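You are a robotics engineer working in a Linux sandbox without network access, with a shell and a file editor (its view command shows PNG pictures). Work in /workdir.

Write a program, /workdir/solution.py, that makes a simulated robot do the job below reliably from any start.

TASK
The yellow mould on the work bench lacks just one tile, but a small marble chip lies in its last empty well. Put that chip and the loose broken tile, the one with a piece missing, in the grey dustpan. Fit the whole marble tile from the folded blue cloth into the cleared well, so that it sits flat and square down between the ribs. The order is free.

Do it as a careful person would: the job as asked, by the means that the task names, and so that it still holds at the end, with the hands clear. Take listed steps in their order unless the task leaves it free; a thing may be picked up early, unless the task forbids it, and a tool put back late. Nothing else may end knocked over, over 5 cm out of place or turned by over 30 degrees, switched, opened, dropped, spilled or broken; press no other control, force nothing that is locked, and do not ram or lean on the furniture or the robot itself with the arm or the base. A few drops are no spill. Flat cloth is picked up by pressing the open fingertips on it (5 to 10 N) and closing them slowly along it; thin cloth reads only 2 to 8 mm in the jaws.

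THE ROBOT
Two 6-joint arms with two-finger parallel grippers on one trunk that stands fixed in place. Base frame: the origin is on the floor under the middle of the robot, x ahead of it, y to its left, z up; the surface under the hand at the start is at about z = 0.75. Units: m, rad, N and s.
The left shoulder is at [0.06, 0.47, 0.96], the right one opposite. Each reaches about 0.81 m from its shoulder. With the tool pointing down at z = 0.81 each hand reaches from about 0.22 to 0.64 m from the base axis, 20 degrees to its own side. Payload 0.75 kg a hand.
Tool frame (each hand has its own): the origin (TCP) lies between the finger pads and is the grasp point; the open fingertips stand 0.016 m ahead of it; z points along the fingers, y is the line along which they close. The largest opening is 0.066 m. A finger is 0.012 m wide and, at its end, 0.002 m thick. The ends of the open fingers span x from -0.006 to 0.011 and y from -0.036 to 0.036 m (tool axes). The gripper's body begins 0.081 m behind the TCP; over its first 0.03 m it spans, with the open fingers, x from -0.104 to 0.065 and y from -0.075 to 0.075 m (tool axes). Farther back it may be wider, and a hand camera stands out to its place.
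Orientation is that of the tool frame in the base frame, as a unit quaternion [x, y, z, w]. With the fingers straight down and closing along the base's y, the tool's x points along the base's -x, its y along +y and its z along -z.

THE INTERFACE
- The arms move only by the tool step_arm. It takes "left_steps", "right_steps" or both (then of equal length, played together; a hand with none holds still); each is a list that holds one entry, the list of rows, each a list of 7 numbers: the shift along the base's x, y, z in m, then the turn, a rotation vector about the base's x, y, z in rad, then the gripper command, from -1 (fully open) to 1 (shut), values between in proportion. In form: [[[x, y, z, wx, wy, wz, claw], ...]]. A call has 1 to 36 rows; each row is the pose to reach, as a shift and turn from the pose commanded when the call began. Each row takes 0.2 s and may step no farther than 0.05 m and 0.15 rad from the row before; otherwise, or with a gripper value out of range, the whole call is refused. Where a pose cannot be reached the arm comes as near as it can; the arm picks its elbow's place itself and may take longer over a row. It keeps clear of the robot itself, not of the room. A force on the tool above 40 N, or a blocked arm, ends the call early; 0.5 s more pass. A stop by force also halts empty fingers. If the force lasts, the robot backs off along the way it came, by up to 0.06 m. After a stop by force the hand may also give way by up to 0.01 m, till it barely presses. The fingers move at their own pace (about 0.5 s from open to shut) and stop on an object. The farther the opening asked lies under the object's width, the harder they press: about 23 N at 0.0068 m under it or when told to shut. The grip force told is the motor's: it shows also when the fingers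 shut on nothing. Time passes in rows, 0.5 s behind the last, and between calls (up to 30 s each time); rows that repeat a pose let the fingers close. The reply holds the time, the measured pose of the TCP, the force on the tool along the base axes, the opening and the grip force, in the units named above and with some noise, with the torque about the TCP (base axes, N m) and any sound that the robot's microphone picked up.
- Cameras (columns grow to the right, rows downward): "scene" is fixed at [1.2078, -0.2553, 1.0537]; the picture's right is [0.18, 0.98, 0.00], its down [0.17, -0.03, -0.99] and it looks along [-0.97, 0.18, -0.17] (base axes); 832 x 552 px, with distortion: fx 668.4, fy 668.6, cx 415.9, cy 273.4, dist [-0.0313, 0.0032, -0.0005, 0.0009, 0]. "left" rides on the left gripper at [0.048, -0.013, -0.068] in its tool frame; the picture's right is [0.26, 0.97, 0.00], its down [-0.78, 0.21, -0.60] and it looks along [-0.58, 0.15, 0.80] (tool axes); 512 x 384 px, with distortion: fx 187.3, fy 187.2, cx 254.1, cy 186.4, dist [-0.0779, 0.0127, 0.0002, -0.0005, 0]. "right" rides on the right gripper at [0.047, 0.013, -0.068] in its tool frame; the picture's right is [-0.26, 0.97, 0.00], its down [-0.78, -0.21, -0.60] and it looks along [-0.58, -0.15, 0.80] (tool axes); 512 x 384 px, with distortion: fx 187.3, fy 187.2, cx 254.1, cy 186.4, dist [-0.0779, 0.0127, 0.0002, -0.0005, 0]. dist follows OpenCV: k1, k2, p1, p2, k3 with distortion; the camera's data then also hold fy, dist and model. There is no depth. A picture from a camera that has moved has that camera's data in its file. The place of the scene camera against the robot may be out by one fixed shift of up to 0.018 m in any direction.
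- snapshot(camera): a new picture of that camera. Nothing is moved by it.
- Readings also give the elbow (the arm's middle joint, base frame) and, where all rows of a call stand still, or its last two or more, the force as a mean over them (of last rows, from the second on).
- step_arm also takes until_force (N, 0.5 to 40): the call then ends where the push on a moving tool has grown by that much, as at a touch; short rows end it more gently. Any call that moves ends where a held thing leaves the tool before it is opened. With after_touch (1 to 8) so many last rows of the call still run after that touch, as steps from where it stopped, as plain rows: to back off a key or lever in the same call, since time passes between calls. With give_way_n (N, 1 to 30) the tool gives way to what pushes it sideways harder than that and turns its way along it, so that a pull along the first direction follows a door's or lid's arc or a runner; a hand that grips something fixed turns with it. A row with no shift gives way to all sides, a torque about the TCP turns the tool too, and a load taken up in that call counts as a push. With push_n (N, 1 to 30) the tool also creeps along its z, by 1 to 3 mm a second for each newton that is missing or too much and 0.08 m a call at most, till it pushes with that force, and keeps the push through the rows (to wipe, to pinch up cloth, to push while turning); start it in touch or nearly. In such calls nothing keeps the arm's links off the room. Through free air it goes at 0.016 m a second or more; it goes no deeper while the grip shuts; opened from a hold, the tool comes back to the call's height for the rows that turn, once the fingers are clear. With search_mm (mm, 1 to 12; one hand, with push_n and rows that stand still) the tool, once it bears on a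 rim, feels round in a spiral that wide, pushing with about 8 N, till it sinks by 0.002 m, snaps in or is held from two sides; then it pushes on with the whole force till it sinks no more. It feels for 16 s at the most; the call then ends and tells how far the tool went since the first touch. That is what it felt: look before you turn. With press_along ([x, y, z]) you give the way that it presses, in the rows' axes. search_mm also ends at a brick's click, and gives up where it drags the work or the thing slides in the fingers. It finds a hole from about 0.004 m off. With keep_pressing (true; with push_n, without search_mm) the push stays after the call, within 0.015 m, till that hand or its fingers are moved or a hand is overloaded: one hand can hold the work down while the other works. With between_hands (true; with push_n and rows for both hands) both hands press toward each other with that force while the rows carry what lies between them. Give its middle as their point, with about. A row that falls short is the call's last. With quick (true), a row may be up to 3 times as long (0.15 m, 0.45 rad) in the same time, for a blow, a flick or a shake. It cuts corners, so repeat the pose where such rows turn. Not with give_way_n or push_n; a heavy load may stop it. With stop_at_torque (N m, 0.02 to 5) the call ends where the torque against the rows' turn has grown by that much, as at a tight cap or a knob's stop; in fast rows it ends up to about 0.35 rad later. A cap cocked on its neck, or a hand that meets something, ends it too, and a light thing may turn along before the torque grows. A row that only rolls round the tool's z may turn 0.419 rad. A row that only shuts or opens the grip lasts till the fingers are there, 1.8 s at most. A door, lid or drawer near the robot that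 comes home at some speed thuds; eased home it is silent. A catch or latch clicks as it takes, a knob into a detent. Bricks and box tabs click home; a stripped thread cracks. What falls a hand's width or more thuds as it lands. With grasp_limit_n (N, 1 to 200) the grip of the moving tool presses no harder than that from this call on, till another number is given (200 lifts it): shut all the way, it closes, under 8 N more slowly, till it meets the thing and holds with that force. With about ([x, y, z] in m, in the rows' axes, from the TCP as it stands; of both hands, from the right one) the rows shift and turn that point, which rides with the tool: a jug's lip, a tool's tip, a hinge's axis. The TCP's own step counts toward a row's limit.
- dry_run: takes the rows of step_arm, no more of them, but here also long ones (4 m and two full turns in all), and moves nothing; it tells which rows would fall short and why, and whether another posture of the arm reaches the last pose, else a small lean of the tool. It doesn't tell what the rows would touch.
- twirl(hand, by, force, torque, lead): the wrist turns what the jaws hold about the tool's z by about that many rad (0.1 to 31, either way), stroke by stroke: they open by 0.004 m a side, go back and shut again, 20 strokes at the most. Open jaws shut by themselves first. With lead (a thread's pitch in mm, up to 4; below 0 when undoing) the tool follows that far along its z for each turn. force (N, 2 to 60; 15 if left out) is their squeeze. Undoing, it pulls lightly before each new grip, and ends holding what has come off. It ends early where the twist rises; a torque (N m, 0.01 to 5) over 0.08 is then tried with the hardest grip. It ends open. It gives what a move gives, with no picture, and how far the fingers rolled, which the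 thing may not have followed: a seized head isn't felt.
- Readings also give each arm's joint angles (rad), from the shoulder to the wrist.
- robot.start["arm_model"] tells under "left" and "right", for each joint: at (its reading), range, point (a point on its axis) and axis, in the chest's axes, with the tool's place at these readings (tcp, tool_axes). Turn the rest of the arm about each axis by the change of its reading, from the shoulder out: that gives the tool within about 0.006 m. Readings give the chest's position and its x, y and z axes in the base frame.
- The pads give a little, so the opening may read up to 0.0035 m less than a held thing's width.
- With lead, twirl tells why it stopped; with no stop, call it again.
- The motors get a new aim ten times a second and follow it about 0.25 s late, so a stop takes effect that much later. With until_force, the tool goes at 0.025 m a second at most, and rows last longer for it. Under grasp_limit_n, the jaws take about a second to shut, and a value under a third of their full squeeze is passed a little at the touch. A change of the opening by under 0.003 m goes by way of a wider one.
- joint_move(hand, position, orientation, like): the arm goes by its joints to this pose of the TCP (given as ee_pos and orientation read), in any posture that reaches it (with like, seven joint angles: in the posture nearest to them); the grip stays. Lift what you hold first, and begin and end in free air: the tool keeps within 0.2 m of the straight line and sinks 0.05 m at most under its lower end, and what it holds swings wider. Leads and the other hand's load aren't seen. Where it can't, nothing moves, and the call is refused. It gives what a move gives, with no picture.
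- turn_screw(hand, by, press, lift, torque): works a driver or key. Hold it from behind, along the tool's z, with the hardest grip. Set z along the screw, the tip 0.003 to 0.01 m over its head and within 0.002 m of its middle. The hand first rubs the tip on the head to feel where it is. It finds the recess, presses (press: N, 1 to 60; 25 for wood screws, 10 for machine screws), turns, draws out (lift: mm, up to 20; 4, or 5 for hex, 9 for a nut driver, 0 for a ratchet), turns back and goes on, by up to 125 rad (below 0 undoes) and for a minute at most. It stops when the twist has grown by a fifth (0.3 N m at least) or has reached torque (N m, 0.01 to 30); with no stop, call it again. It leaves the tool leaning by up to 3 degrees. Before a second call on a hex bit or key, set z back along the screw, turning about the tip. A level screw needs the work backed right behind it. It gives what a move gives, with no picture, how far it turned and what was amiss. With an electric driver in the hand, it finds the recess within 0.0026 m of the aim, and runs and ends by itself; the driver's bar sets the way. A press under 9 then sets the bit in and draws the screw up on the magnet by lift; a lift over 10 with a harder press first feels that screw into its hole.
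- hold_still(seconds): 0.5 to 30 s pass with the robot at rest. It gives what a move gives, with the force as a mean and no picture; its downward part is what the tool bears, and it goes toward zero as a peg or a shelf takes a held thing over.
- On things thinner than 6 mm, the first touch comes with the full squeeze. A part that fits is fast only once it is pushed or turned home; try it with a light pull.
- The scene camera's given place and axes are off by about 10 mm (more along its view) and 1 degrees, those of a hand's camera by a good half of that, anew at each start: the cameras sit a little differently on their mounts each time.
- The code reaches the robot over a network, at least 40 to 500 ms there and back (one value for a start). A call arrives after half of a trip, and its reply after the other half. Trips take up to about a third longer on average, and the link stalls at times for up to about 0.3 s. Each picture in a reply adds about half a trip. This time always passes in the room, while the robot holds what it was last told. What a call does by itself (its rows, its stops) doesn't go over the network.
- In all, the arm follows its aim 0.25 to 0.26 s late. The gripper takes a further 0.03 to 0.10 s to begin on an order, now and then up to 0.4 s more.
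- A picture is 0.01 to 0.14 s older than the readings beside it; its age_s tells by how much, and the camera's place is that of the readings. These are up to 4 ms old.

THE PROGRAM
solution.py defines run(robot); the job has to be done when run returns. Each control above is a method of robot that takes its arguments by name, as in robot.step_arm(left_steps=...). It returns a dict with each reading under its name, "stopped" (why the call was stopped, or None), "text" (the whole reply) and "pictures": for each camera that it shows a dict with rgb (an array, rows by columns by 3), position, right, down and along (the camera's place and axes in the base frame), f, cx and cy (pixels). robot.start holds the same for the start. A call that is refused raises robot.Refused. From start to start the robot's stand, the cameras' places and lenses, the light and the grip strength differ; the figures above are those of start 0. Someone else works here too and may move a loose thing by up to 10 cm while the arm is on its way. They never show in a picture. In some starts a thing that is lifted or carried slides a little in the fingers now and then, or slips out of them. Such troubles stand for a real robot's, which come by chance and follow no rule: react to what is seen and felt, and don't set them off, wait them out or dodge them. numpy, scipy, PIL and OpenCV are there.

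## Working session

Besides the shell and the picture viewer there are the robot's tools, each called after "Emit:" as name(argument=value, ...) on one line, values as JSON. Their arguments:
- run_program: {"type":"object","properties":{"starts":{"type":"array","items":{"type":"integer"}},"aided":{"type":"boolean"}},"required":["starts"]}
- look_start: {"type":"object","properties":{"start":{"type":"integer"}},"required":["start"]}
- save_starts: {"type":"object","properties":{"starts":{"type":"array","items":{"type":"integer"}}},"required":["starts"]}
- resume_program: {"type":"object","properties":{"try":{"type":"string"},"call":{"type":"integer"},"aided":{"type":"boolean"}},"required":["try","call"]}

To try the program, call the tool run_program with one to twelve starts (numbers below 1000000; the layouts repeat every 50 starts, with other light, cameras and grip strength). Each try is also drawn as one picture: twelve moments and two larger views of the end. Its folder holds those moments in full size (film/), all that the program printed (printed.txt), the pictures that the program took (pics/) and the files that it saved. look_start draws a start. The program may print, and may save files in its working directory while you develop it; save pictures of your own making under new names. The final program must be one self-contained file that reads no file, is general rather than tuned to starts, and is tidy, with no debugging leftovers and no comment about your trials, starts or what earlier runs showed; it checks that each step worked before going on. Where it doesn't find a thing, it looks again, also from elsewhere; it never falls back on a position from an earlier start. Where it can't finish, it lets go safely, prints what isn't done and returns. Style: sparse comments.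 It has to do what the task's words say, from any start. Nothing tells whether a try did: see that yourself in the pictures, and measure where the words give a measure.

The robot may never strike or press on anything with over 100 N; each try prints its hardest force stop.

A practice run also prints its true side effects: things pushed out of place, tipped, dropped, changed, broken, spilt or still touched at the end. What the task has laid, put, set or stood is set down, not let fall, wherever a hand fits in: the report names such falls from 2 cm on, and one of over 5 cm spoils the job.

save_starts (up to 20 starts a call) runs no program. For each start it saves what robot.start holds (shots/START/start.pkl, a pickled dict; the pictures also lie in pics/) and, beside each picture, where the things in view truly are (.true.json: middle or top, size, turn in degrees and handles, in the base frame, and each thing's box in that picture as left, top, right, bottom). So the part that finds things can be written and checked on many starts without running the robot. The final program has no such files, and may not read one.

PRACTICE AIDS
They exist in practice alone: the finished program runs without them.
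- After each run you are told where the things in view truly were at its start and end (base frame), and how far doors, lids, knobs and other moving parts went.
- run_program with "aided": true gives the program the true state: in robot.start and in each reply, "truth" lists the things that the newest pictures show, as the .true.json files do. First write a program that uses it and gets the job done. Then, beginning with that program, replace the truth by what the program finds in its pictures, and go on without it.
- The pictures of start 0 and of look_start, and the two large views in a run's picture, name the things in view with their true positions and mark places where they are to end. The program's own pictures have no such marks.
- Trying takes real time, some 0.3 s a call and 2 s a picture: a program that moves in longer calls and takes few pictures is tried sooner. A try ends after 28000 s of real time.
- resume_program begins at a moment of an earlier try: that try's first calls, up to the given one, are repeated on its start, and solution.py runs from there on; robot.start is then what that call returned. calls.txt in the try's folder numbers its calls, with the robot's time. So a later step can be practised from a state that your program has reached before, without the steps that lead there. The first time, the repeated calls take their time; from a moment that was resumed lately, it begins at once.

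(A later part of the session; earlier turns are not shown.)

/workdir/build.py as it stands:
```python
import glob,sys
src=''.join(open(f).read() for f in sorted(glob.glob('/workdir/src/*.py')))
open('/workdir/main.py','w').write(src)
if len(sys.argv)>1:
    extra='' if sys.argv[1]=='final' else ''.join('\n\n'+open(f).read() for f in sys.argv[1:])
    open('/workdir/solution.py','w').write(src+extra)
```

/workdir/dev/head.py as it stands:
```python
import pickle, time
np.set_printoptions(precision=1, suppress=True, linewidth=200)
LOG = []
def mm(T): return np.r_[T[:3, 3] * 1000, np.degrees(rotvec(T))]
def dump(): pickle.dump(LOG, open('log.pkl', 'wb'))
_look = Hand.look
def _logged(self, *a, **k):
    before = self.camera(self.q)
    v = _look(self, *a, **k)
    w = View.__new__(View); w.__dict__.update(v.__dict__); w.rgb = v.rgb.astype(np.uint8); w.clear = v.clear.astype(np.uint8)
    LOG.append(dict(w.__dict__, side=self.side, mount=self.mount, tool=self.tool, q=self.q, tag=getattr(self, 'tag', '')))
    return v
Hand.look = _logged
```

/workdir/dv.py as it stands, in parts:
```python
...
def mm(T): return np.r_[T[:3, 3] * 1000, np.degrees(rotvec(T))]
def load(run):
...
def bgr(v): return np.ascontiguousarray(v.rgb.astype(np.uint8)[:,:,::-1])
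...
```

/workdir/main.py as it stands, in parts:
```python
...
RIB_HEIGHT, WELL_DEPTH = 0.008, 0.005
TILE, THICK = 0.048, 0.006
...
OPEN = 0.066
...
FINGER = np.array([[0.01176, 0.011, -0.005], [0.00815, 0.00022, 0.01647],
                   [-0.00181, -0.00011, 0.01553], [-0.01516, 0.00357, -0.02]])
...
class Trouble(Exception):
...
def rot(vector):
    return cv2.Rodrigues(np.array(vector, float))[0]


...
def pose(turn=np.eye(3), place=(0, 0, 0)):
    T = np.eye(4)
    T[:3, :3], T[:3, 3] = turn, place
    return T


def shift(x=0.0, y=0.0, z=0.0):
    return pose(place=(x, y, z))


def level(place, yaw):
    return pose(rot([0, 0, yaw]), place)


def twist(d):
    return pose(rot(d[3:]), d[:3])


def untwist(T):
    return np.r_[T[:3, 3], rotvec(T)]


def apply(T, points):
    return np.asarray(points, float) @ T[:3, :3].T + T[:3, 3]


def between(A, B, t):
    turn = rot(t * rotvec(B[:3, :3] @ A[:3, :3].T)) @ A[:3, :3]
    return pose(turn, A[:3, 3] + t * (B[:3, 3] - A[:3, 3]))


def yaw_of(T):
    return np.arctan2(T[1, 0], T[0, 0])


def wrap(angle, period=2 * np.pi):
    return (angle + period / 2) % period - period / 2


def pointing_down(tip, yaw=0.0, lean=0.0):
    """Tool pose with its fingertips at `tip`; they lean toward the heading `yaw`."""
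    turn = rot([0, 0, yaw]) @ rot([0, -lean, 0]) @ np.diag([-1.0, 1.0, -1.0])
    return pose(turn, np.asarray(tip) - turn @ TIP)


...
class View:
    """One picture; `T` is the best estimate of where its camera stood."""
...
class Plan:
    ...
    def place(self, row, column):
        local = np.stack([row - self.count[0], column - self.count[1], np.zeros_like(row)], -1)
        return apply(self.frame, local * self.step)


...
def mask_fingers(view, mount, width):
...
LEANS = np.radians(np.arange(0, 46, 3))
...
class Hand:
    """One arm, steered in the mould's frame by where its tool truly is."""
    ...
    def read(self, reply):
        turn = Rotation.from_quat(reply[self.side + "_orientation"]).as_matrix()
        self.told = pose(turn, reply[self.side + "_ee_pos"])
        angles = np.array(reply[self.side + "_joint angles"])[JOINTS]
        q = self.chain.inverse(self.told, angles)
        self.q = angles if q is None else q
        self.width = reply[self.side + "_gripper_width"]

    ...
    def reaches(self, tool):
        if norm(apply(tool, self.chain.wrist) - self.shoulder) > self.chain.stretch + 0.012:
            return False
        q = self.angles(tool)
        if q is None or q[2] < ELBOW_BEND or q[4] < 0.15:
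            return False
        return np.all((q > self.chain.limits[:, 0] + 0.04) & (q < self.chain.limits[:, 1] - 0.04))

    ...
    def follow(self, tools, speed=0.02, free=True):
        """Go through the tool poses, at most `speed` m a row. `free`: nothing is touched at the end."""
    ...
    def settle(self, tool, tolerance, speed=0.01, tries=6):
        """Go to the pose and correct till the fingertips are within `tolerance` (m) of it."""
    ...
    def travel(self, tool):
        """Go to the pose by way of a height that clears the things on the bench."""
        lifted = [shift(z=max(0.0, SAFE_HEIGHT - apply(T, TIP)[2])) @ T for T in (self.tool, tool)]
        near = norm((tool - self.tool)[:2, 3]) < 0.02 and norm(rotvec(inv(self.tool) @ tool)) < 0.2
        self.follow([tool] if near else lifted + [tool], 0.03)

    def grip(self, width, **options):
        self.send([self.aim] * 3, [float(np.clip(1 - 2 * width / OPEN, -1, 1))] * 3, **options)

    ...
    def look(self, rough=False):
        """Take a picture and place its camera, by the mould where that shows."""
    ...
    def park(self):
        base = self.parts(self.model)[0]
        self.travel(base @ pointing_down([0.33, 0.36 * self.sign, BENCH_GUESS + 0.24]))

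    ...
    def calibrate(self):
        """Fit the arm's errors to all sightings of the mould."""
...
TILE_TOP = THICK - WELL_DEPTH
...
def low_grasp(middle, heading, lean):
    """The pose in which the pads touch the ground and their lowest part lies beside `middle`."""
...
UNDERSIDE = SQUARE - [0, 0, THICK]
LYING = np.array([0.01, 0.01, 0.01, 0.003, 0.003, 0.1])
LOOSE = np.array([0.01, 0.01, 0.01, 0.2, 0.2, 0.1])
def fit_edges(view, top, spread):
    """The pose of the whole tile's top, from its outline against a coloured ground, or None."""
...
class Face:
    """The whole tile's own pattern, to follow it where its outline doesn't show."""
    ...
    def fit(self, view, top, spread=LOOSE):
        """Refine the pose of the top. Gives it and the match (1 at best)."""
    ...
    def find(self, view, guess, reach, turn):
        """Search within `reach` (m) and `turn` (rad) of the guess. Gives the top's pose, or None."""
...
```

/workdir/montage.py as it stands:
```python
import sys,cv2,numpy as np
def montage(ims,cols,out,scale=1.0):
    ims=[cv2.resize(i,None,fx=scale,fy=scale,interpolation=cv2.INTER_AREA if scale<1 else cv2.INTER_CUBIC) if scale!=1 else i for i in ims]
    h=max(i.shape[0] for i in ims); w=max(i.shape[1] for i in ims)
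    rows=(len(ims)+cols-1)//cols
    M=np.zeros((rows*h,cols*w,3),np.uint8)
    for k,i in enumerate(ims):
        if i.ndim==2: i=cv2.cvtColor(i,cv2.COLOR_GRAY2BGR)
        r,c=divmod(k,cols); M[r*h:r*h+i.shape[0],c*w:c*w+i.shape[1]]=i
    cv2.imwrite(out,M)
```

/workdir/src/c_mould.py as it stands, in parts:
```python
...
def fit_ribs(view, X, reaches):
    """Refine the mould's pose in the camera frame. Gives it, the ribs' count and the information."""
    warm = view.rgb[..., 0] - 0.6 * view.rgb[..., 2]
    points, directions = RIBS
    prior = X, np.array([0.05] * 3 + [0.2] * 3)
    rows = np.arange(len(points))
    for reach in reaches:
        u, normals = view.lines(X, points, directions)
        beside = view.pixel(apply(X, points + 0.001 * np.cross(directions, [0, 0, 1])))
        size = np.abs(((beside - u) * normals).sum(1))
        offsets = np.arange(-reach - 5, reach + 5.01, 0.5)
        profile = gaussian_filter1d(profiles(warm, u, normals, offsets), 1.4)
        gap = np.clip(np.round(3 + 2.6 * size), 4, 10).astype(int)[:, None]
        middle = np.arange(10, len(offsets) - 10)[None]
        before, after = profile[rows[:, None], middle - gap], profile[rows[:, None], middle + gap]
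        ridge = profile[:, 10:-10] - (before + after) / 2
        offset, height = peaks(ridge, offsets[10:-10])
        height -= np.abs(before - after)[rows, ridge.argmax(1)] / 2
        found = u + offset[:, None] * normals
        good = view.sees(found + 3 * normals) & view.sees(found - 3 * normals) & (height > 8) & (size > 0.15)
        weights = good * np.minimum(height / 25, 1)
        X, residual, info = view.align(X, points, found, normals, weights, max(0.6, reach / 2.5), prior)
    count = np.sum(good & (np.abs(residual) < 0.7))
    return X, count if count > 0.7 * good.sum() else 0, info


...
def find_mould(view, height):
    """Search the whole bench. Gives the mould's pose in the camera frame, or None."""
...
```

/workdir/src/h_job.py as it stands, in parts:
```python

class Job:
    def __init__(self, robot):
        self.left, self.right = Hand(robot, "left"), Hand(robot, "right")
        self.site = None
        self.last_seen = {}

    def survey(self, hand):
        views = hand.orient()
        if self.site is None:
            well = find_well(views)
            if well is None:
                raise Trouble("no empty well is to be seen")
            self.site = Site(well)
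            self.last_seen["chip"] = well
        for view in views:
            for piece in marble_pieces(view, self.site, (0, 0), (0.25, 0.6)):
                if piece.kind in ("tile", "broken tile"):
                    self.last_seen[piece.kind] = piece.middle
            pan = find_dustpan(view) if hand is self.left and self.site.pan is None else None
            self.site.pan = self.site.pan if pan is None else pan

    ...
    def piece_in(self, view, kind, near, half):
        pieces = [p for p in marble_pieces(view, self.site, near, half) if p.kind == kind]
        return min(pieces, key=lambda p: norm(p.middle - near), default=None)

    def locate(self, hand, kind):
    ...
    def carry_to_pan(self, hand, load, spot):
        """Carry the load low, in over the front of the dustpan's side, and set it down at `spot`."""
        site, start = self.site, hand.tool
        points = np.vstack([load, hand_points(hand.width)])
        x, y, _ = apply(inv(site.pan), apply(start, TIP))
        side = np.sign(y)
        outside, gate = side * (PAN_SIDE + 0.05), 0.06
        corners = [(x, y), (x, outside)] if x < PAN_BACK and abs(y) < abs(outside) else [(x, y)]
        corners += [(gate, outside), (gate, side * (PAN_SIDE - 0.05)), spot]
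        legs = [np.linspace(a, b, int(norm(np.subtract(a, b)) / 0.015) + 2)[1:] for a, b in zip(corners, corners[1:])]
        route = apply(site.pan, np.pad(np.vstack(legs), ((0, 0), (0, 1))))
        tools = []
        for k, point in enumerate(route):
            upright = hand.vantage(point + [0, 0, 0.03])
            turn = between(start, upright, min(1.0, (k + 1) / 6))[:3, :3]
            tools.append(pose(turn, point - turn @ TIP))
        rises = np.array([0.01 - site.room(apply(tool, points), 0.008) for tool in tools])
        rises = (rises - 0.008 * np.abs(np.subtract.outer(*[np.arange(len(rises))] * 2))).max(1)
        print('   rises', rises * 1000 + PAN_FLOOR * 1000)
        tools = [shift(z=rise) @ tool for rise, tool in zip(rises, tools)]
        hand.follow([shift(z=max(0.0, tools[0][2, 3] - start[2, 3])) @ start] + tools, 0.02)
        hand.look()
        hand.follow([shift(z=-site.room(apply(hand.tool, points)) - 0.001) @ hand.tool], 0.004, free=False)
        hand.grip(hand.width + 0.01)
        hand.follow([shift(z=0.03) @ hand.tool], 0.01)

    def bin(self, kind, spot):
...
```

View /workdir/tmp/z.png

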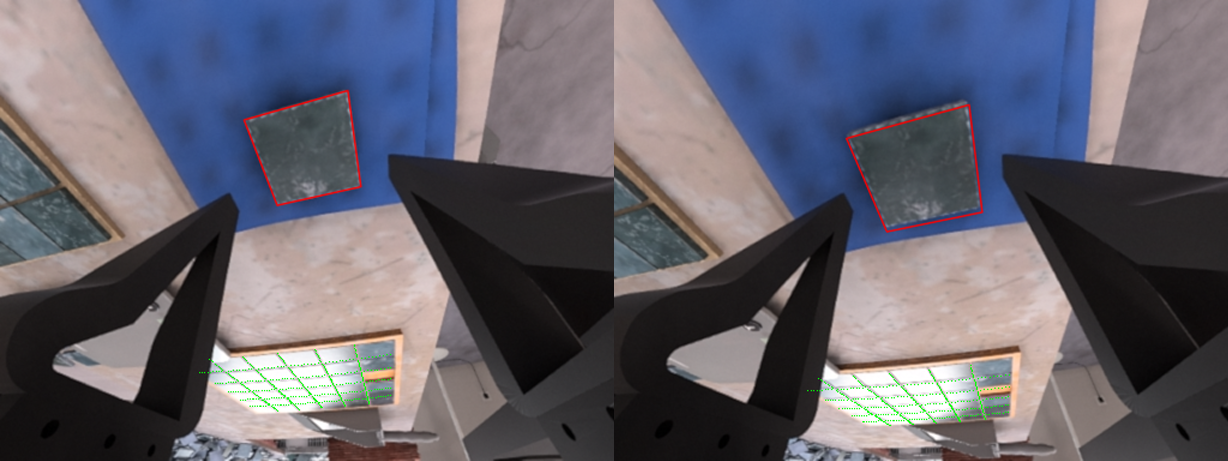

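```bash
cd /workdir && python3 - <<'E'
p='src/c_mould.py'; s=open(p).read()
s=s.replace('''    rows = np.arange(len(points))
    for reach in reaches:''','''    rows = np.arange(len(points))
    eye = inv(X)[:3, 3]
    steep = eye[2] > 0.4 * norm(points - eye, axis=1)
    for reach in reaches:''')
s=s.replace("& (height > 8) & (size > 0.15)","& (height > 8) & (size > 0.15) & steep")
open(p,'w').write(s)

p='src/h_job.py'; s=open(p).read()
s=s.replace("min(1.0, (k + 1) / 6))","min(1.0, (k / 11) ** 2))")
s=s.replace('''                if piece.kind in ("tile", "broken tile"):''','''                if piece.kind == "broken tile" or (piece.kind == "tile" and piece.ground > 0.005):''')
s+='''
    def seat(self):
        """The pose of the tile's top in the well, and the lean with which the right hand gets there."""
        hand, well = self.right, self.site.well
        heading = np.round(hand.heading(well) / (np.pi / 2)) * np.pi / 2
        for lean in LEANS:
            if hand.reaches(pointing_down(well, heading, lean)):
                return level(well + [0, 0, TILE_TOP], heading), lean
        raise Trouble("the well is out of reach")

    def see_tile(self, view, near):
        piece = self.piece_in(view, "tile", near, 0.07)
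        top = None if piece is None else fit_edges(view, piece.box, LYING)
        if top is None:
            raise Trouble("the tile is no longer where it was")
        turn = yaw_of(top) - self.right.heading(top[:3, 3])
        return top @ level((0, 0, 0), wrap(turn, np.pi / 2) - turn)

    def pick_tile(self, piece):
        hand, lean = self.right, self.seat()[1]
        hold = inv(low_grasp([0, 0, -GRIP_DEPTH], 0, lean))
        turn = yaw_of(piece.box) - hand.heading(piece.middle)
        top = piece.box @ level((0, 0, 0), wrap(turn, np.pi / 2) - turn)
        for height in (0.03, 0.012):
            hand.travel(shift(z=height) @ top @ inv(hold))
            view = hand.look()
            top = self.see_tile(view, top[:3, 3])
            print('tile', mm(top))
        self.face = Face(view, top)
        hand.grip(TILE + 0.012)
        if DEV:
            for k in range(2):
                hand.follow([shift(z=-0.003 - 0.004) @ top @ inv(hold)], 0.003, free=False)
                print('touch: tips below top', -(apply(inv(top) @ hand.tool, FINGER[1:3])[:, 2]) * 1000)
                hand.follow([shift(z=0.004) @ top @ inv(hold)], 0.003)
        for k in range(14):
            hand.follow([top @ inv(hold)], 0.003)
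            miss = untwist(inv(top) @ hand.tool @ hold)
            if abs(miss[2]) < 0.0004 and norm(miss[:2]) < 0.0012 and norm(miss[3:]) < 0.008:
                break
        print('grasp after', k + 1, mm(twist(miss)))
        view = hand.look()
        top = self.see_tile(view, top[:3, 3])
        print('  seen', mm(inv(top) @ hand.tool @ hold))
        hand.grip(0)
        print('  width', hand.width)
        hand.follow([shift(z=0.012) @ hand.tool], 0.004)
        view = hand.look()
        top, match = self.face.fit(view, hand.tool @ hold)
        edges = fit_edges(view, top, LOOSE)
        print('  held', mm(inv(top) @ hand.tool @ hold), match, 'edges', mm(inv(edges) @ hand.tool @ hold))
        return inv(hand.tool) @ top

    def check_hold(self, hold):
        hand = self.right
        view = hand.look()
        top = self.face.find(view, hand.tool @ hold, 0.008, 0.0)
        if top is None:
            raise Trouble("the tile is no longer in the jaws")
        print('  hold changed', mm(inv(top) @ hand.tool @ hold), view.on_mould)
        return inv(hand.tool) @ top

    def fit_tile(self, hold):
        hand, seat = self.right, self.seat()[0]
        over = shift(z=0.025) @ seat
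        hand.follow([pose(seat[:3, :3], [*over[:2, 3], max(over[2, 3], (hand.tool @ hold)[2, 3])]) @ inv(hold), over @ inv(hold)], 0.015)
        hold = self.check_hold(hold)
        hand.calibrate()
        corner = min(UNDERSIDE, key=lambda c: norm(apply(seat, c) - hand.shoulder))
        sx, sy = np.sign(corner[:2])

        def tilted(tilt, push, z):
            """The tool's pose with the tile's low corner at height z, `push` beyond its place."""
            low = corner + [sx * push, sy * push, z + WELL_DEPTH]
            return seat @ pose(rot([-sy * tilt, sx * tilt, 0]), low) @ shift(*-corner) @ inv(hold)

        def tell(what):
            T = inv(seat) @ hand.tool @ hold
            print('  ', what, 'corner', (apply(T, corner) - corner - [0, 0, WELL_DEPTH]) * [sx, sy, 1] * 1000, 'turn', mm(T)[3:], 'z', apply(seat @ T, UNDERSIDE)[:, 2] * 1000)

        hand.follow([tilted(TILT, -0.002, 0.004)], 0.006)
        hold = self.check_hold(hold)
        hand.settle(tilted(TILT, -0.002, 0.003), 0.001, 0.004)
        tell('hover')
        hand.follow([tilted(TILT, -0.002, -0.0035)], 0.002, free=False)
        tell('dipped')
        hand.follow([tilted(TILT, 0.003, -0.0035)], 0.002, free=False)
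        tell('slid')
        hand.follow([tilted(0, 0.0025, -0.004)], 0.002, free=False)
        tell('level')
        hold = self.check_hold(hold)
        tell('seen')
        hand.follow([tilted(0, 0, -0.0025)], 0.002, free=False)
        tell('eased')
        hand.grip(TILE + 0.004)
        hand.follow([shift(z=0.02) @ hand.tool], 0.004)
        hand.grip(OPEN)
        view = hand.look()
        top = self.face.find(view, seat, 0.01, 0.1)
        print('end', None if top is None else mm(inv(seat) @ top))
'''
s=s.replace('''

class Job:''','''

GRIP_DEPTH = 0.003
TILT = np.radians(5)
DEV = True


class Job:''',1)
open(p,'w').write(s)
E
python3 - <<'E'
p='/workdir/dev/head.py'; s=open(p).read()
s=s.replace("tag=getattr(self, 'tag', '')))","tag=getattr(self, 'tag', ''), truth=getattr(self, 'truth', None)))")
s+='''
def _snap(self):
    reply = self.robot.snapshot(camera=self.side)
    self.truth = reply.get('truth')
    view = View(reply["pictures"][self.side])
    self.told_mounts.append(inv(self.told) @ view.told)
    return view
Hand.snap = _snap
'''
open(p,'w').write(s)
E
cat > dev/e4.py <<'E'
def run(robot):
    job = Job(robot)
    try:
        job.right.park()
        job.survey(job.left)
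        for kind, spot in (('broken tile', (0.01, 0.02)), ('chip', (0.01, -0.05))):
            job.bin(kind, spot)
        job.left.park()
        h = job.right; job.survey(h); p = job.locate(h, 'tile')
        job.fit_tile(job.pick_tile(p))
        h.park()
    except Trouble as e:
        print('TROUBLE', e)
    finally:
        dump()
E
python3 build.py dev/head.py dev/e4.py && python3 -c "import solution" && python3 - <<'E'
from dv import *
for s in range(20):
  for side in ('left','right'):
    st=pickle.load(open(f'shots/{s}/start.pkl','rb')); v=View(st['pictures'][side]); m=pickle.load(open('tmp/startfits.pkl','rb'))[s,side][1]; mask_fingers(v,m,.066)
    if find_mould(v,.758) is None: print('lost',s,side)
E
```

```text
(no output)
```

Emit:
run_program(starts=[2,3], aided=true)

```text
start 2: the program crashed; ended at 144 s after 80 calls; force stops 0; side effects: none; picture: runs/011_start2/film.png
truly, at the start (base frame, m): broken tile middle [0.295, 0.175, 0.753], turned -90.0 degrees; dustpan top [0.42, 0.28, 0.755], turned 0.0 degrees; marble chip middle [0.327, -0.032, 0.755], turned -90.0 degrees; marble tile middle [0.35, -0.41, 0.773], turned -90.0 degrees; first row third well top [0.327, -0.032, 0.753], turned 90.0 degrees; marble tile middle [0.327, 0.121, 0.756], turned 180.0 degrees; marble tile middle [0.378, 0.121, 0.756], turned 90.0 degrees; marble tile middle [0.327, 0.07, 0.756], turned 90.0 degrees; marble tile middle [0.379, 0.07, 0.756], turned 90.0 degrees; marble tile middle [0.43, 0.121, 0.756], turned 0.0 degrees; marble tile middle [0.328, 0.019, 0.756], turned -90.0 degrees; marble tile middle [0.43, 0.07, 0.756], turned 180.0 degrees; marble tile middle [0.378, 0.019, 0.756], turned 180.0 degrees; marble tile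 middle [0.48, 0.121, 0.756], turned 180.0 degrees; dustpan middle [0.382, 0.28, 0.782], turned 0.0 degrees; marble tile middle [0.43, 0.019, 0.756], turned 0.0 degrees
truly, at the end (base frame, m): broken tile middle [0.442, 0.294, 0.757], turned -115.0 degrees; dustpan top [0.42, 0.28, 0.755], turned 0.0 degrees; marble chip middle [0.424, 0.235, 0.756], turned -15.0 degrees; marble tile middle [0.35, -0.41, 0.773], turned -90.0 degrees; first row third well top [0.328, -0.032, 0.753], turned 90.0 degrees; folded cleaning cloth middle [0.35, -0.44, 0.76], turned -90.0 degrees; kitchen scale tare button middle [0.534, -0.305, 0.769], slid to -0.0 (shut 0.0, open 0.002); dustpan middle [0.382, 0.28, 0.782], turned 0.0 degrees; mosaic sample board middle [0.595, -0.455, 0.756], turned -90.0 degrees; marble tile middle [0.378, -0.134, 0.756], turned -90.0 degrees; marble tile middle [0.327, -0.134, 0.756], turned -90.0 degrees; marble tile middle [0.43, -0.134, 0.756], turned 180.0 degrees; sponge middle [0.565, -0.625, 0.766]; marble tile middle [0.481, -0.134, 0.756], turned 180.0 degrees; kitchen scale middle [0.62, -0.25, 0.759], turned -90.0 degrees; marble tile middle [0.327, 0.121, 0.756], turned 180.0 degrees
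truly, parts that move: kitchen scale tare button slides from 0 (shut) to 2 (open) mm: -0 at the start, -0 to -0 on the way, -0 at the end
pan [-34.9 286.   -3.    0.    0.    1. ]
broken tile grasp [-168.6  183.2    8.     0.   180.     0. ] 0.061254039034014704 0.047254039034014705 [-162.6  187.3   -8. ] 1628.8082468730863
   down [-0.2 -0.3 -0.9 -0.   0.1 -0.5] 0.9390728999402708
   seen [ 0.4 -0.1 -0.7 -0.1  0.1 -0.4] 0.7338192740733406
   width 0.0468
   rises [10.7 11.8 11.8 11.8 11.8 11.8 17.  25.  25.  25.  25.  22.3 18.3 14.2 11.7 11.7 11.7 11.7 19.7 27.7 31.4 35.1 37.2 37.2 33.8 25.8 17.8  9.8  7.7  7.7  7.7  7.7  7.7]
broken tile now [20.5 19.3  0. ] 1616.000058144331
pan [-37.8 289.9  -3.    0.    0.   -1. ]
chip grasp [-128.2  -27.1   11.8  139.8  107.3   -7.3] 0.02143053964990191 0.00743053964990191 [-127.7  -25.1   -5. ] 78.67378460457985
   down [ 1.4 -0.9 -0.5  0.2  0.4  0.1] 0.3618850185918912
   seen [ 0.8 -0.8 -0.4  0.5  0.3  0. ] 0.28817161474558456
   width 0.0069
   rises [11.6 12.1 12.1 12.1 12.1 12.2 12.3 12.3 12.4 12.5 12.7 12.8 12.8 13.5 21.5 29.5 33.1 33.1 30.3 22.3 14.3  8.8  8.8  8.8  8.8]
chip now [  7.  -48.1   0. ] 59.99998664855957
Traceback (most recent call last):
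  File "solution.py", line 1143, in run
    job.fit_tile(job.pick_tile(p))
                 ~~~~~~~~~~~~~^^^
  File "solution.py", line 1029, in pick_tile
    hold = inv(low_grasp([0, 0, -GRIP_DEPTH], 0, lean))
               ~~~~~~~~~^^^^^^^^^^^^^^^^^^^^^^^^^^^^^^
  File "solution.py", line 768, in low_grasp
    return shift(*middle - [centre[0], centre[1], lowest]) @ tool
                  ~~~~~~~^~~~~~~~~~~~~~~~~~~~~~~~~~~~~~~~
TypeError: unsupported operand type(s) for -: 'list' and 'list'

start 3: the program crashed; ended at 146 s after 83 calls; force stops 0; side effects: none; picture: runs/011_start3/film.png
truly, at the start (base frame, m): broken tile middle [0.395, 0.175, 0.753], turned -90.0 degrees; dustpan top [0.52, 0.28, 0.755], turned 0.0 degrees; marble chip middle [0.427, -0.032, 0.755], turned -90.0 degrees; marble tile middle [0.45, -0.41, 0.773], turned -90.0 degrees; first row third well top [0.427, -0.032, 0.753], turned 90.0 degrees; marble tile middle [0.427, 0.121, 0.756], turned 180.0 degrees; marble tile middle [0.427, 0.07, 0.756], turned 90.0 degrees; marble tile middle [0.427, -0.134, 0.756], turned -90.0 degrees; marble tile middle [0.428, 0.019, 0.756], turned -90.0 degrees; marble tile middle [0.478, -0.134, 0.756], turned -90.0 degrees; marble tile middle [0.427, -0.083, 0.756], turned -90.0 degrees; marble tile middle [0.478, 0.121, 0.756], turned 90.0 degrees; marble tile middle [0.479, 0.07, 0.756], turned 90.0 degrees; marble tile middle [0.479, -0.083, 0.756], turned 180.0 degrees; marble tile middle [0.478, 0.019, 0.756], turned 180.0 degrees; marble tile middle [0.53, -0.134, 0.756], turned 180.0 degrees
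truly, at the end (base frame, m): broken tile middle [0.54, 0.295, 0.757], turned -110.0 degrees; dustpan top [0.52, 0.28, 0.755], turned 0.0 degrees; marble chip middle [0.532, 0.227, 0.756], turned -11.0 degrees; marble tile middle [0.45, -0.41, 0.773], turned -90.0 degrees; first row third well top [0.428, -0.032, 0.753], turned 90.0 degrees; folded cleaning cloth middle [0.45, -0.44, 0.76], turned -90.0 degrees; kitchen scale tare button middle [0.634, -0.305, 0.769], slid to -0.0 (shut 0.0, open 0.002); mosaic sample board middle [0.695, -0.455, 0.756], turned -90.0 degrees; marble tile middle [0.478, -0.134, 0.756], turned -90.0 degrees; marble tile middle [0.427, -0.134, 0.756], turned -90.0 degrees; marble tile middle [0.53, -0.134, 0.756], turned 180.0 degrees; dustpan middle [0.482, 0.28, 0.782], turned 0.0 degrees; sponge middle [0.665, -0.625, 0.766]; marble tile middle [0.581, -0.134, 0.756], turned 180.0 degrees; kitchen scale middle [0.72, -0.25, 0.759], turned -90.0 degrees; marble tile middle [0.479, -0.083, 0.756], turned 180.0 degrees
truly, parts that move: kitchen scale tare button slides from 0 (shut) to 2 (open) mm: -0 at the start, -0 to -0 on the way, -0 at the end
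pan [-34.9 284.8  -3.    0.    0.    1. ]
broken tile grasp [-168.9  182.2    8.     0.   180.     0. ] 0.061185573827040665 0.04718557382704067 [-162.9  186.4   -8. ] 1659.0015127268853
   down [-1.4 -0.7 -1.4  0.2 -0.2 -0.3] 1.4437264039601043
   seen [-1.9 -1.1 -1.6  0.3 -0.3 -0.3] 1.6406826297469776
   width 0.0469
   rises [12.  12.1 12.1 12.1 12.1 12.1 17.1 25.1 25.1 25.  25.  23.5 20.7 17.9 17.6 15.  21.4 18.3 24.3 32.3 35.8 38.1 40.1 39.5 35.3 27.3 19.3 11.3  8.   8.   8.   8.   8. ]
broken tile now [17.6 22.5  0. ] 1625.5000003278255
pan [-33.5 283.6  -3.    0.    0.    1. ]
chip grasp [-127.5  -24.5   13.   120.4  108.4  -25.6] 0.021570606091366754 0.007570606091366755 [-127.8  -25.4   -5. ] 88.49610920753912
   down [ 0.  -0.  -0.9  0.2  0.   0. ] 0.8579733939657851
   seen [ 1.6 -1.  -1.4  0.3  0.1  0.1] 0.6724877491032684
   width 0.0069
   rises [13.5 13.6 13.7 13.7 13.7 13.7 13.8 13.8 13.9 14.  13.9 13.9 13.9 13.9 16.  24.  32.  34.5 34.5 31.6 23.6 15.6 11.1 11.3 11.4 11.4]
chip now [  8.9 -50.1   0. ] 63.5
Traceback (most recent call last):
  File "solution.py", line 1143, in run
    job.fit_tile(job.pick_tile(p))
                 ~~~~~~~~~~~~~^^^
  File "solution.py", line 1029, in pick_tile
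    hold = inv(low_grasp([0, 0, -GRIP_DEPTH], 0, lean))
               ~~~~~~~~~^^^^^^^^^^^^^^^^^^^^^^^^^^^^^^
  File "solution.py", line 768, in low_grasp
    return shift(*middle - [centre[0], centre[1], lowest]) @ tool
                  ~~~~~~~^~~~~~~~~~~~~~~~~~~~~~~~~~~~~~~~
TypeError: unsupported operand type(s) for -: 'list' and 'list'
```

```bash
cd /workdir && sed -i 's/low_grasp(\[0, 0, -GRIP_DEPTH\], 0, lean)/low_grasp(np.array([0, 0, -GRIP_DEPTH]), 0, lean)/' src/h_job.py && sed -n '58,72p' runs/011_start2/calls.txt; echo; sed -n '62,72p' runs/011_start3/calls.txt
cat > dev/e5.py <<'E'
def run(robot):
    print(sorted(robot.start), list(robot.start.get('pictures', {})))
    if 'arm_model' not in robot.start or 'left' not in robot.start.get('pictures', {}):
        old = pickle.load(open('/workdir/shots/0/start.pkl', 'rb'))
        robot.start.setdefault('arm_model', old['arm_model'])
        robot.start['pictures'] = {s: robot.snapshot(camera=s)['pictures'][s] for s in ('left', 'right')}
    job = Job(robot)
    try:
        h = job.right; job.survey(h); p = job.locate(h, 'tile')
        job.fit_tile(job.pick_tile(p))
        h.park()
    except Trouble as e:
        print('TROUBLE', e)
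    finally:
        dump()
E
python3 build.py dev/head.py dev/e5.py; which pyflakes pylint; python3 -m pyflakes --version
```

```text
58 104.5 s snapshot
59 106.4 s step_arm
60 108.3 s step_arm
61 110.1 s step_arm
62 112.8 s step_arm
63 114.5 s step_arm
64 114.7 s snapshot
65 117.9 s step_arm
66 120.2 s step_arm
67 120.4 s snapshot
68 122.5 s step_arm
69 122.8 s snapshot
70 125.1 s step_arm
71 125.3 s snapshot
72 127.5 s step_arm

62 110.2 s step_arm
63 111.5 s step_arm
64 113.1 s step_arm
65 114.8 s step_arm
66 116.4 s step_arm
67 116.6 s snapshot
68 120.2 s step_arm
69 122.5 s step_arm
70 122.6 s snapshot
71 125.1 s step_arm
72 125.2 s snapshotwhich: no pyflakes in (/usr/local/sbin:/usr/local/bin:/usr/sbin:/usr/bin:/sbin:/bin)
which: no pylint in (/usr/local/sbin:/usr/local/bin:/usr/sbin:/usr/bin:/sbin:/bin)
python3.13: No module named pyflakes
```

Emit:
resume_program(try="011_start2", call=62, aided=true)

```text
start 2: the program crashed; ended at 163 s after 34 calls; force stops 0; side effects: spare pale is still touched; picture: runs/012_start2/film.png
truly, at the start (base frame, m): broken tile middle [0.295, 0.175, 0.753], turned -90.0 degrees; dustpan top [0.42, 0.28, 0.755], turned 0.0 degrees; marble chip middle [0.327, -0.032, 0.755], turned -90.0 degrees; marble tile middle [0.35, -0.41, 0.773], turned -90.0 degrees; first row third well top [0.327, -0.032, 0.753], turned 90.0 degrees; marble tile middle [0.327, 0.121, 0.756], turned 180.0 degrees; marble tile middle [0.378, 0.121, 0.756], turned 90.0 degrees; marble tile middle [0.327, 0.07, 0.756], turned 90.0 degrees; marble tile middle [0.379, 0.07, 0.756], turned 90.0 degrees; marble tile middle [0.43, 0.121, 0.756], turned 0.0 degrees; marble tile middle [0.328, 0.019, 0.756], turned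 -90.0 degrees; marble tile middle [0.43, 0.07, 0.756], turned 180.0 degrees; marble tile middle [0.378, 0.019, 0.756], turned 180.0 degrees; marble tile middle [0.48, 0.121, 0.756], turned 180.0 degrees; dustpan middle [0.382, 0.28, 0.782], turned 0.0 degrees; marble tile middle [0.43, 0.019, 0.756], turned 0.0 degrees
truly, at the end (base frame, m): broken tile middle [0.442, 0.294, 0.757], turned -115.0 degrees; dustpan top [0.42, 0.28, 0.755], turned 0.0 degrees; marble chip middle [0.424, 0.235, 0.756], turned -15.0 degrees; marble tile middle [0.35, -0.409, 0.786], turned -90.0 degrees; first row third well top [0.328, -0.032, 0.753], turned 90.0 degrees; folded cleaning cloth middle [0.35, -0.44, 0.76], turned -90.0 degrees; dustpan middle [0.382, 0.28, 0.782], turned 0.0 degrees; marble tile middle [0.43, 0.121, 0.756], turned 0.0 degrees; marble tile middle [0.48, 0.121, 0.756], turned 180.0 degrees; marble tile middle [0.378, 0.121, 0.756], turned 90.0 degrees; marble tile middle [0.532, 0.121, 0.756], turned -90.0 degrees; marble tile middle [0.327, 0.121, 0.756], turned 180.0 degrees; marble tile middle [0.43, 0.07, 0.756], turned 180.0 degrees; marble tile middle [0.481, 0.07, 0.756], turned -90.0 degrees; marble tile middle [0.379, 0.07, 0.756], turned 90.0 degrees; marble tile middle [0.582, 0.121, 0.756], turned -90.0 degrees
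['arm_model', 'chest axes', 'chest position', "left joints allow a turn about the tool's z of", 'left_ee_pos', 'left_elbow', 'left_finger_force', 'left_force', 'left_gripper_width', 'left_joint angles', 'left_mean force', 'left_orientation', 'left_torque', 'pictures', 'right_ee_pos', 'right_elbow', 'right_finger_force', 'right_force', 'right_gripper_width', 'right_joint angles', 'right_mean force', 'right_orientation', 'right_torque', 'stopped', 'text', 'time', 'truth'] []
tile [-103.4 -401.9   17.9   -0.     0.    -0.1]
tile [-103.5 -401.8   17.8   -0.     0.1   -0.1]
touch: tips below top [5.8 4.8]
touch: tips below top [5.9 4.9]
grasp after 2 [-1.1  0.1 -0.2 -0.   0.2 -0.3]
  seen [-1.9  0.2 -0.5 -0.1  0.3 -0.3]
  width 0.0468
Traceback (most recent call last):
ValueError: not enough values to unpack (expected 2, got 0)

During handling of the above exception, another exception occurred:

Traceback (most recent call last):
  File "solution.py", line 1143, in run
    job.fit_tile(job.pick_tile(p))
                 ~~~~~~~~~~~~~^^^
  File "solution.py", line 1059, in pick_tile
    print('  held', mm(inv(top) @ hand.tool @ hold), match, 'edges', mm(inv(edges) @ hand.tool @ hold))
                                                                        ~~~^^^^^^^
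numpy.linalg.LinAlgError: 0-dimensional array given. Array must be at least two-dimensional
```

```bash
cd /workdir && cat > t25.py <<'E'
from dv import *
V=load('012_start2')
montage([cv2.resize(bgr(v)[60:260,130:400],None,fx=2.2,fy=2.2,interpolation=cv2.INTER_CUBIC) for v in V[-2:]],2,'tmp/z.png')
E
python3 t25.py
```

```text
(no output)
```

View /workdir/tmp/z.png

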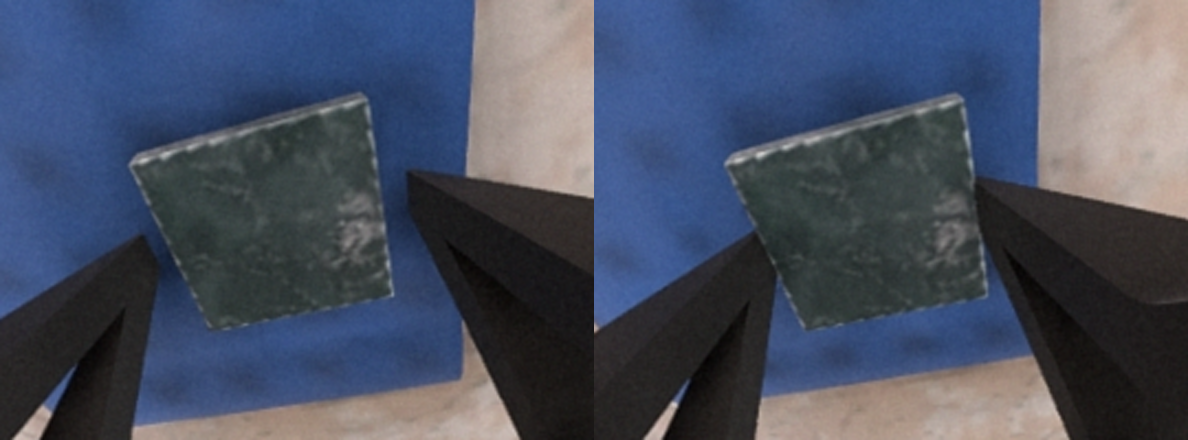

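```bash
cd /workdir && python3 - <<'E'
p='src/h_job.py'; s=open(p).read()
s=s.replace('''        edges = fit_edges(view, top, LOOSE)
        print('  held', mm(inv(top) @ hand.tool @ hold), match, 'edges', mm(inv(edges) @ hand.tool @ hold))
''','''        print('  held', mm(inv(top) @ hand.tool @ hold), match)
''')
open(p,'w').write(s)
p='dev/e5.py'; s=open(p).read()
s=s.replace("    print(sorted(robot.start), list(robot.start.get('pictures', {})))\n","")
open(p,'w').write(s)
E
python3 build.py dev/head.py dev/e5.py
```

```text
(no output)
```

Emit:
resume_program(try="011_start2", call=62, aided=true)

```text
start 2: the program ran to its end; ended at 167 s after 36 calls; force stops 0; side effects: none; picture: runs/013_start2/film.png
truly, at the start (base frame, m): broken tile middle [0.295, 0.175, 0.753], turned -90.0 degrees; dustpan top [0.42, 0.28, 0.755], turned 0.0 degrees; marble chip middle [0.327, -0.032, 0.755], turned -90.0 degrees; marble tile middle [0.35, -0.41, 0.773], turned -90.0 degrees; first row third well top [0.327, -0.032, 0.753], turned 90.0 degrees; marble tile middle [0.327, 0.121, 0.756], turned 180.0 degrees; marble tile middle [0.378, 0.121, 0.756], turned 90.0 degrees; marble tile middle [0.327, 0.07, 0.756], turned 90.0 degrees; marble tile middle [0.379, 0.07, 0.756], turned 90.0 degrees; marble tile middle [0.43, 0.121, 0.756], turned 0.0 degrees; marble tile middle [0.328, 0.019, 0.756], turned -90.0 degrees; marble tile middle [0.43, 0.07, 0.756], turned 180.0 degrees; marble tile middle [0.378, 0.019, 0.756], turned 180.0 degrees; marble tile middle [0.48, 0.121, 0.756], turned 180.0 degrees; dustpan middle [0.382, 0.28, 0.782], turned 0.0 degrees; marble tile middle [0.43, 0.019, 0.756], turned 0.0 degrees
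truly, at the end (base frame, m): broken tile middle [0.442, 0.294, 0.757], turned -115.0 degrees; dustpan top [0.42, 0.28, 0.755], turned 0.0 degrees; marble chip middle [0.424, 0.235, 0.756], turned -15.0 degrees; marble tile middle [0.337, -0.262, 0.753], turned -55.0 degrees; first row third well top [0.328, -0.032, 0.753], turned 90.0 degrees; dustpan middle [0.382, 0.28, 0.782], turned 0.0 degrees; marble tile middle [0.43, 0.121, 0.756], turned 0.0 degrees; marble tile middle [0.48, 0.121, 0.756], turned 180.0 degrees; marble tile middle [0.378, 0.121, 0.756], turned 90.0 degrees; marble tile middle [0.327, -0.134, 0.756], turned -90.0 degrees; marble tile middle [0.378, -0.134, 0.756], turned -90.0 degrees; marble tile middle [0.532, 0.121, 0.756], turned -90.0 degrees; marble tile middle [0.327, 0.121, 0.756], turned 180.0 degrees; marble tile middle [0.43, 0.07, 0.756], turned 180.0 degrees; marble tile middle [0.481, 0.07, 0.756], turned -90.0 degrees; marble tile middle [0.43, -0.134, 0.756], turned 180.0 degrees
tile [-103.1 -402.    17.9   -0.     0.    -0.1]
tile [-103.  -402.1   17.8   -0.     0.1   -0.1]
touch: tips below top [6.1 5.1]
touch: tips below top [6.1 5.1]
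grasp after 1 [-0.4 -0.7 -0.3 -0.1  0.2 -0.2]
  seen [-0.6 -0.6 -0.5 -0.1  0.3 -0.2]
  width 0.0468
  held [-0.4 -0.  -0.5 -0.4  0.5 -0.3] 0.9380773066312724
TROUBLE the right arm stopped: stopped in row 14 (right hand): the held thing left the tool; the commanded pose is now the measured one
```

View /workdir/runs/013_start2/film.png

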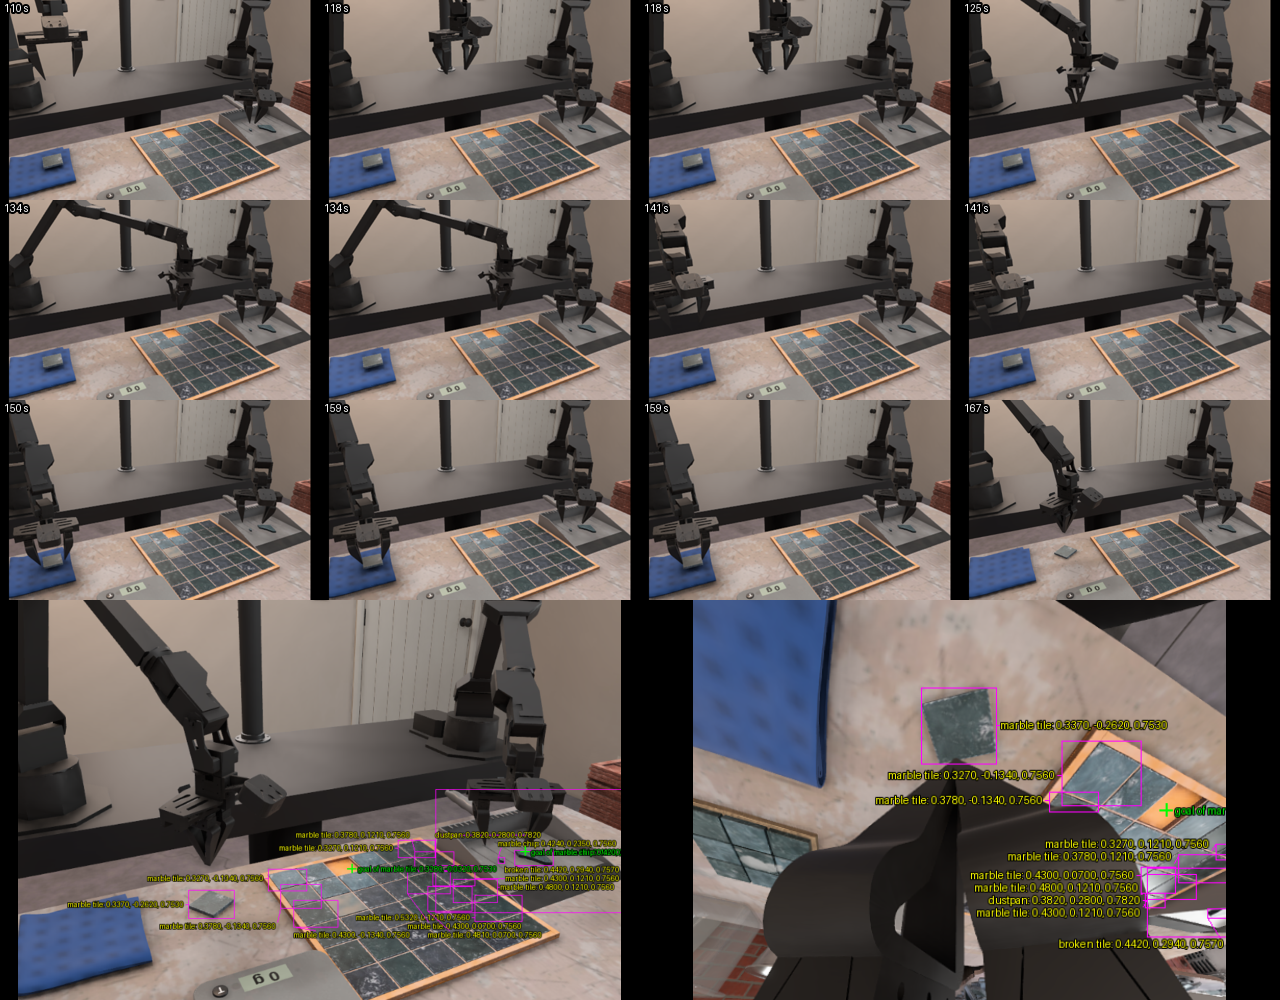

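```bash
cd /workdir && tail -8 runs/013_start2/calls.txt; cat runs/013_start2/printed.txt | tail -3
```

```text
91 156.9 s step_arm
92 157.1 s snapshot
93 158.8 s step_arm
94 160.5 s step_arm
95 160.8 s snapshot
96 164.5 s step_arm
97 165.8 s step_arm
98 166.8 s joint_move
  width 0.0468
  held [-0.4 -0.  -0.5 -0.4  0.5 -0.3] 0.9380773066312724
TROUBLE the right arm stopped: stopped in row 14 (right hand): the held thing left the tool; the commanded pose is now the measured one
```

```bash
cd /workdir && python3 - <<'E'
s=open('dev/e5.py').read()
s=s.replace("        job.fit_tile(job.pick_tile(p))\n","""        hold = job.pick_tile(p)
        for k in range(2):
            h.read(robot.hold_still(seconds=5)); job.check_hold(hold)
        a, b = h.tool @ hold, shift(z=0.028) @ job.seat()[0]
        for t in (.15, .3, .45, .6, .75, .9):
            h.follow([between(a, b, t) @ inv(hold)], 0.015); print(t, h.width, end=''); job.check_hold(hold)
        job.fit_tile(hold)
""")
open('dev/e6.py','w').write(s)
E
python3 build.py dev/head.py dev/e6.py
```

```text
(no output)
```

Emit:
resume_program(try="011_start3", call=68, aided=true)

```text
start 3: the program ran to its end; ended at 192 s after 48 calls; force stops 0; side effects: none; picture: runs/014_start3/film.png
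truly, at the start (base frame, m): broken tile middle [0.395, 0.175, 0.753], turned -90.0 degrees; dustpan top [0.52, 0.28, 0.755], turned 0.0 degrees; marble chip middle [0.427, -0.032, 0.755], turned -90.0 degrees; marble tile middle [0.45, -0.41, 0.773], turned -90.0 degrees; first row third well top [0.427, -0.032, 0.753], turned 90.0 degrees; marble tile middle [0.427, 0.121, 0.756], turned 180.0 degrees; marble tile middle [0.427, 0.07, 0.756], turned 90.0 degrees; marble tile middle [0.427, -0.134, 0.756], turned -90.0 degrees; marble tile middle [0.428, 0.019, 0.756], turned -90.0 degrees; marble tile middle [0.478, -0.134, 0.756], turned -90.0 degrees; marble tile middle [0.427, -0.083, 0.756], turned -90.0 degrees; marble tile middle [0.478, 0.121, 0.756], turned 90.0 degrees; marble tile middle [0.479, 0.07, 0.756], turned 90.0 degrees; marble tile middle [0.479, -0.083, 0.756], turned 180.0 degrees; marble tile middle [0.478, 0.019, 0.756], turned 180.0 degrees; marble tile middle [0.53, -0.134, 0.756], turned 180.0 degrees
truly, at the end (base frame, m): broken tile middle [0.54, 0.295, 0.757], turned -110.0 degrees; dustpan top [0.52, 0.28, 0.755], turned 0.0 degrees; marble chip middle [0.532, 0.227, 0.756], turned -11.0 degrees; marble tile middle [0.433, -0.127, 0.762], turned -23.0 degrees; first row third well top [0.428, -0.032, 0.753], turned 90.0 degrees; marble tile middle [0.427, -0.134, 0.756], turned -90.0 degrees; marble tile middle [0.428, -0.083, 0.756], turned -90.0 degrees; marble tile middle [0.478, -0.134, 0.756], turned -90.0 degrees; marble tile middle [0.479, -0.083, 0.756], turned 180.0 degrees; marble tile middle [0.53, -0.134, 0.756], turned 180.0 degrees; marble tile middle [0.479, -0.032, 0.756], turned -90.0 degrees; marble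 tile middle [0.53, -0.083, 0.756], turned -90.0 degrees; marble tile middle [0.529, -0.032, 0.756], turned -90.0 degrees; marble tile middle [0.428, 0.019, 0.756], turned -90.0 degrees; marble tile middle [0.581, -0.134, 0.756], turned 180.0 degrees; marble tile middle [0.479, 0.019, 0.756], turned 180.0 degrees
truly, parts that move: kitchen scale tare button slides from 0 (shut) to 2 (open) mm: -0 at the start, -0 to -0 on the way, -0 at the end
tile [-103.9 -402.7   17.7   -0.     0.    -0.1]
tile [-103.6 -402.8   17.4   -0.     0.1   -0.2]
touch: tips below top [5.9 3.9]
touch: tips below top [5.9 3.9]
grasp after 2 [ 0.6 -0.6  0.1 -0.1 -0.1 -0.1]
  seen [-0.3 -0.9  0.3  0.  -0.1  0.1]
  width 0.0469
  held [-0.6  0.   0.8 -0.2  0.6 -0.1] 0.9583966388113799
  hold changed [ 0.  -0.  -0.   0.1  0.1 -0. ] False
  hold changed [-0.  -0.   0.   0.3  0.1  0.1] False
0.15 0.0469  hold changed [ 0.1 -0.  -0.1 -0.1 -0.1  0.1] False
0.3 0.0469  hold changed [-0.2  0.1  0.3  0.   0.1  0. ] False
0.45 0.0469  hold changed [-0.3  0.1  0.4  0.1  0.2  0.1] False
0.6 0.0469  hold changed [-0.1 -0.   0.1  0.2  0.1  0.1] False
0.75 0.037TROUBLE the tile is no longer in the jaws
```

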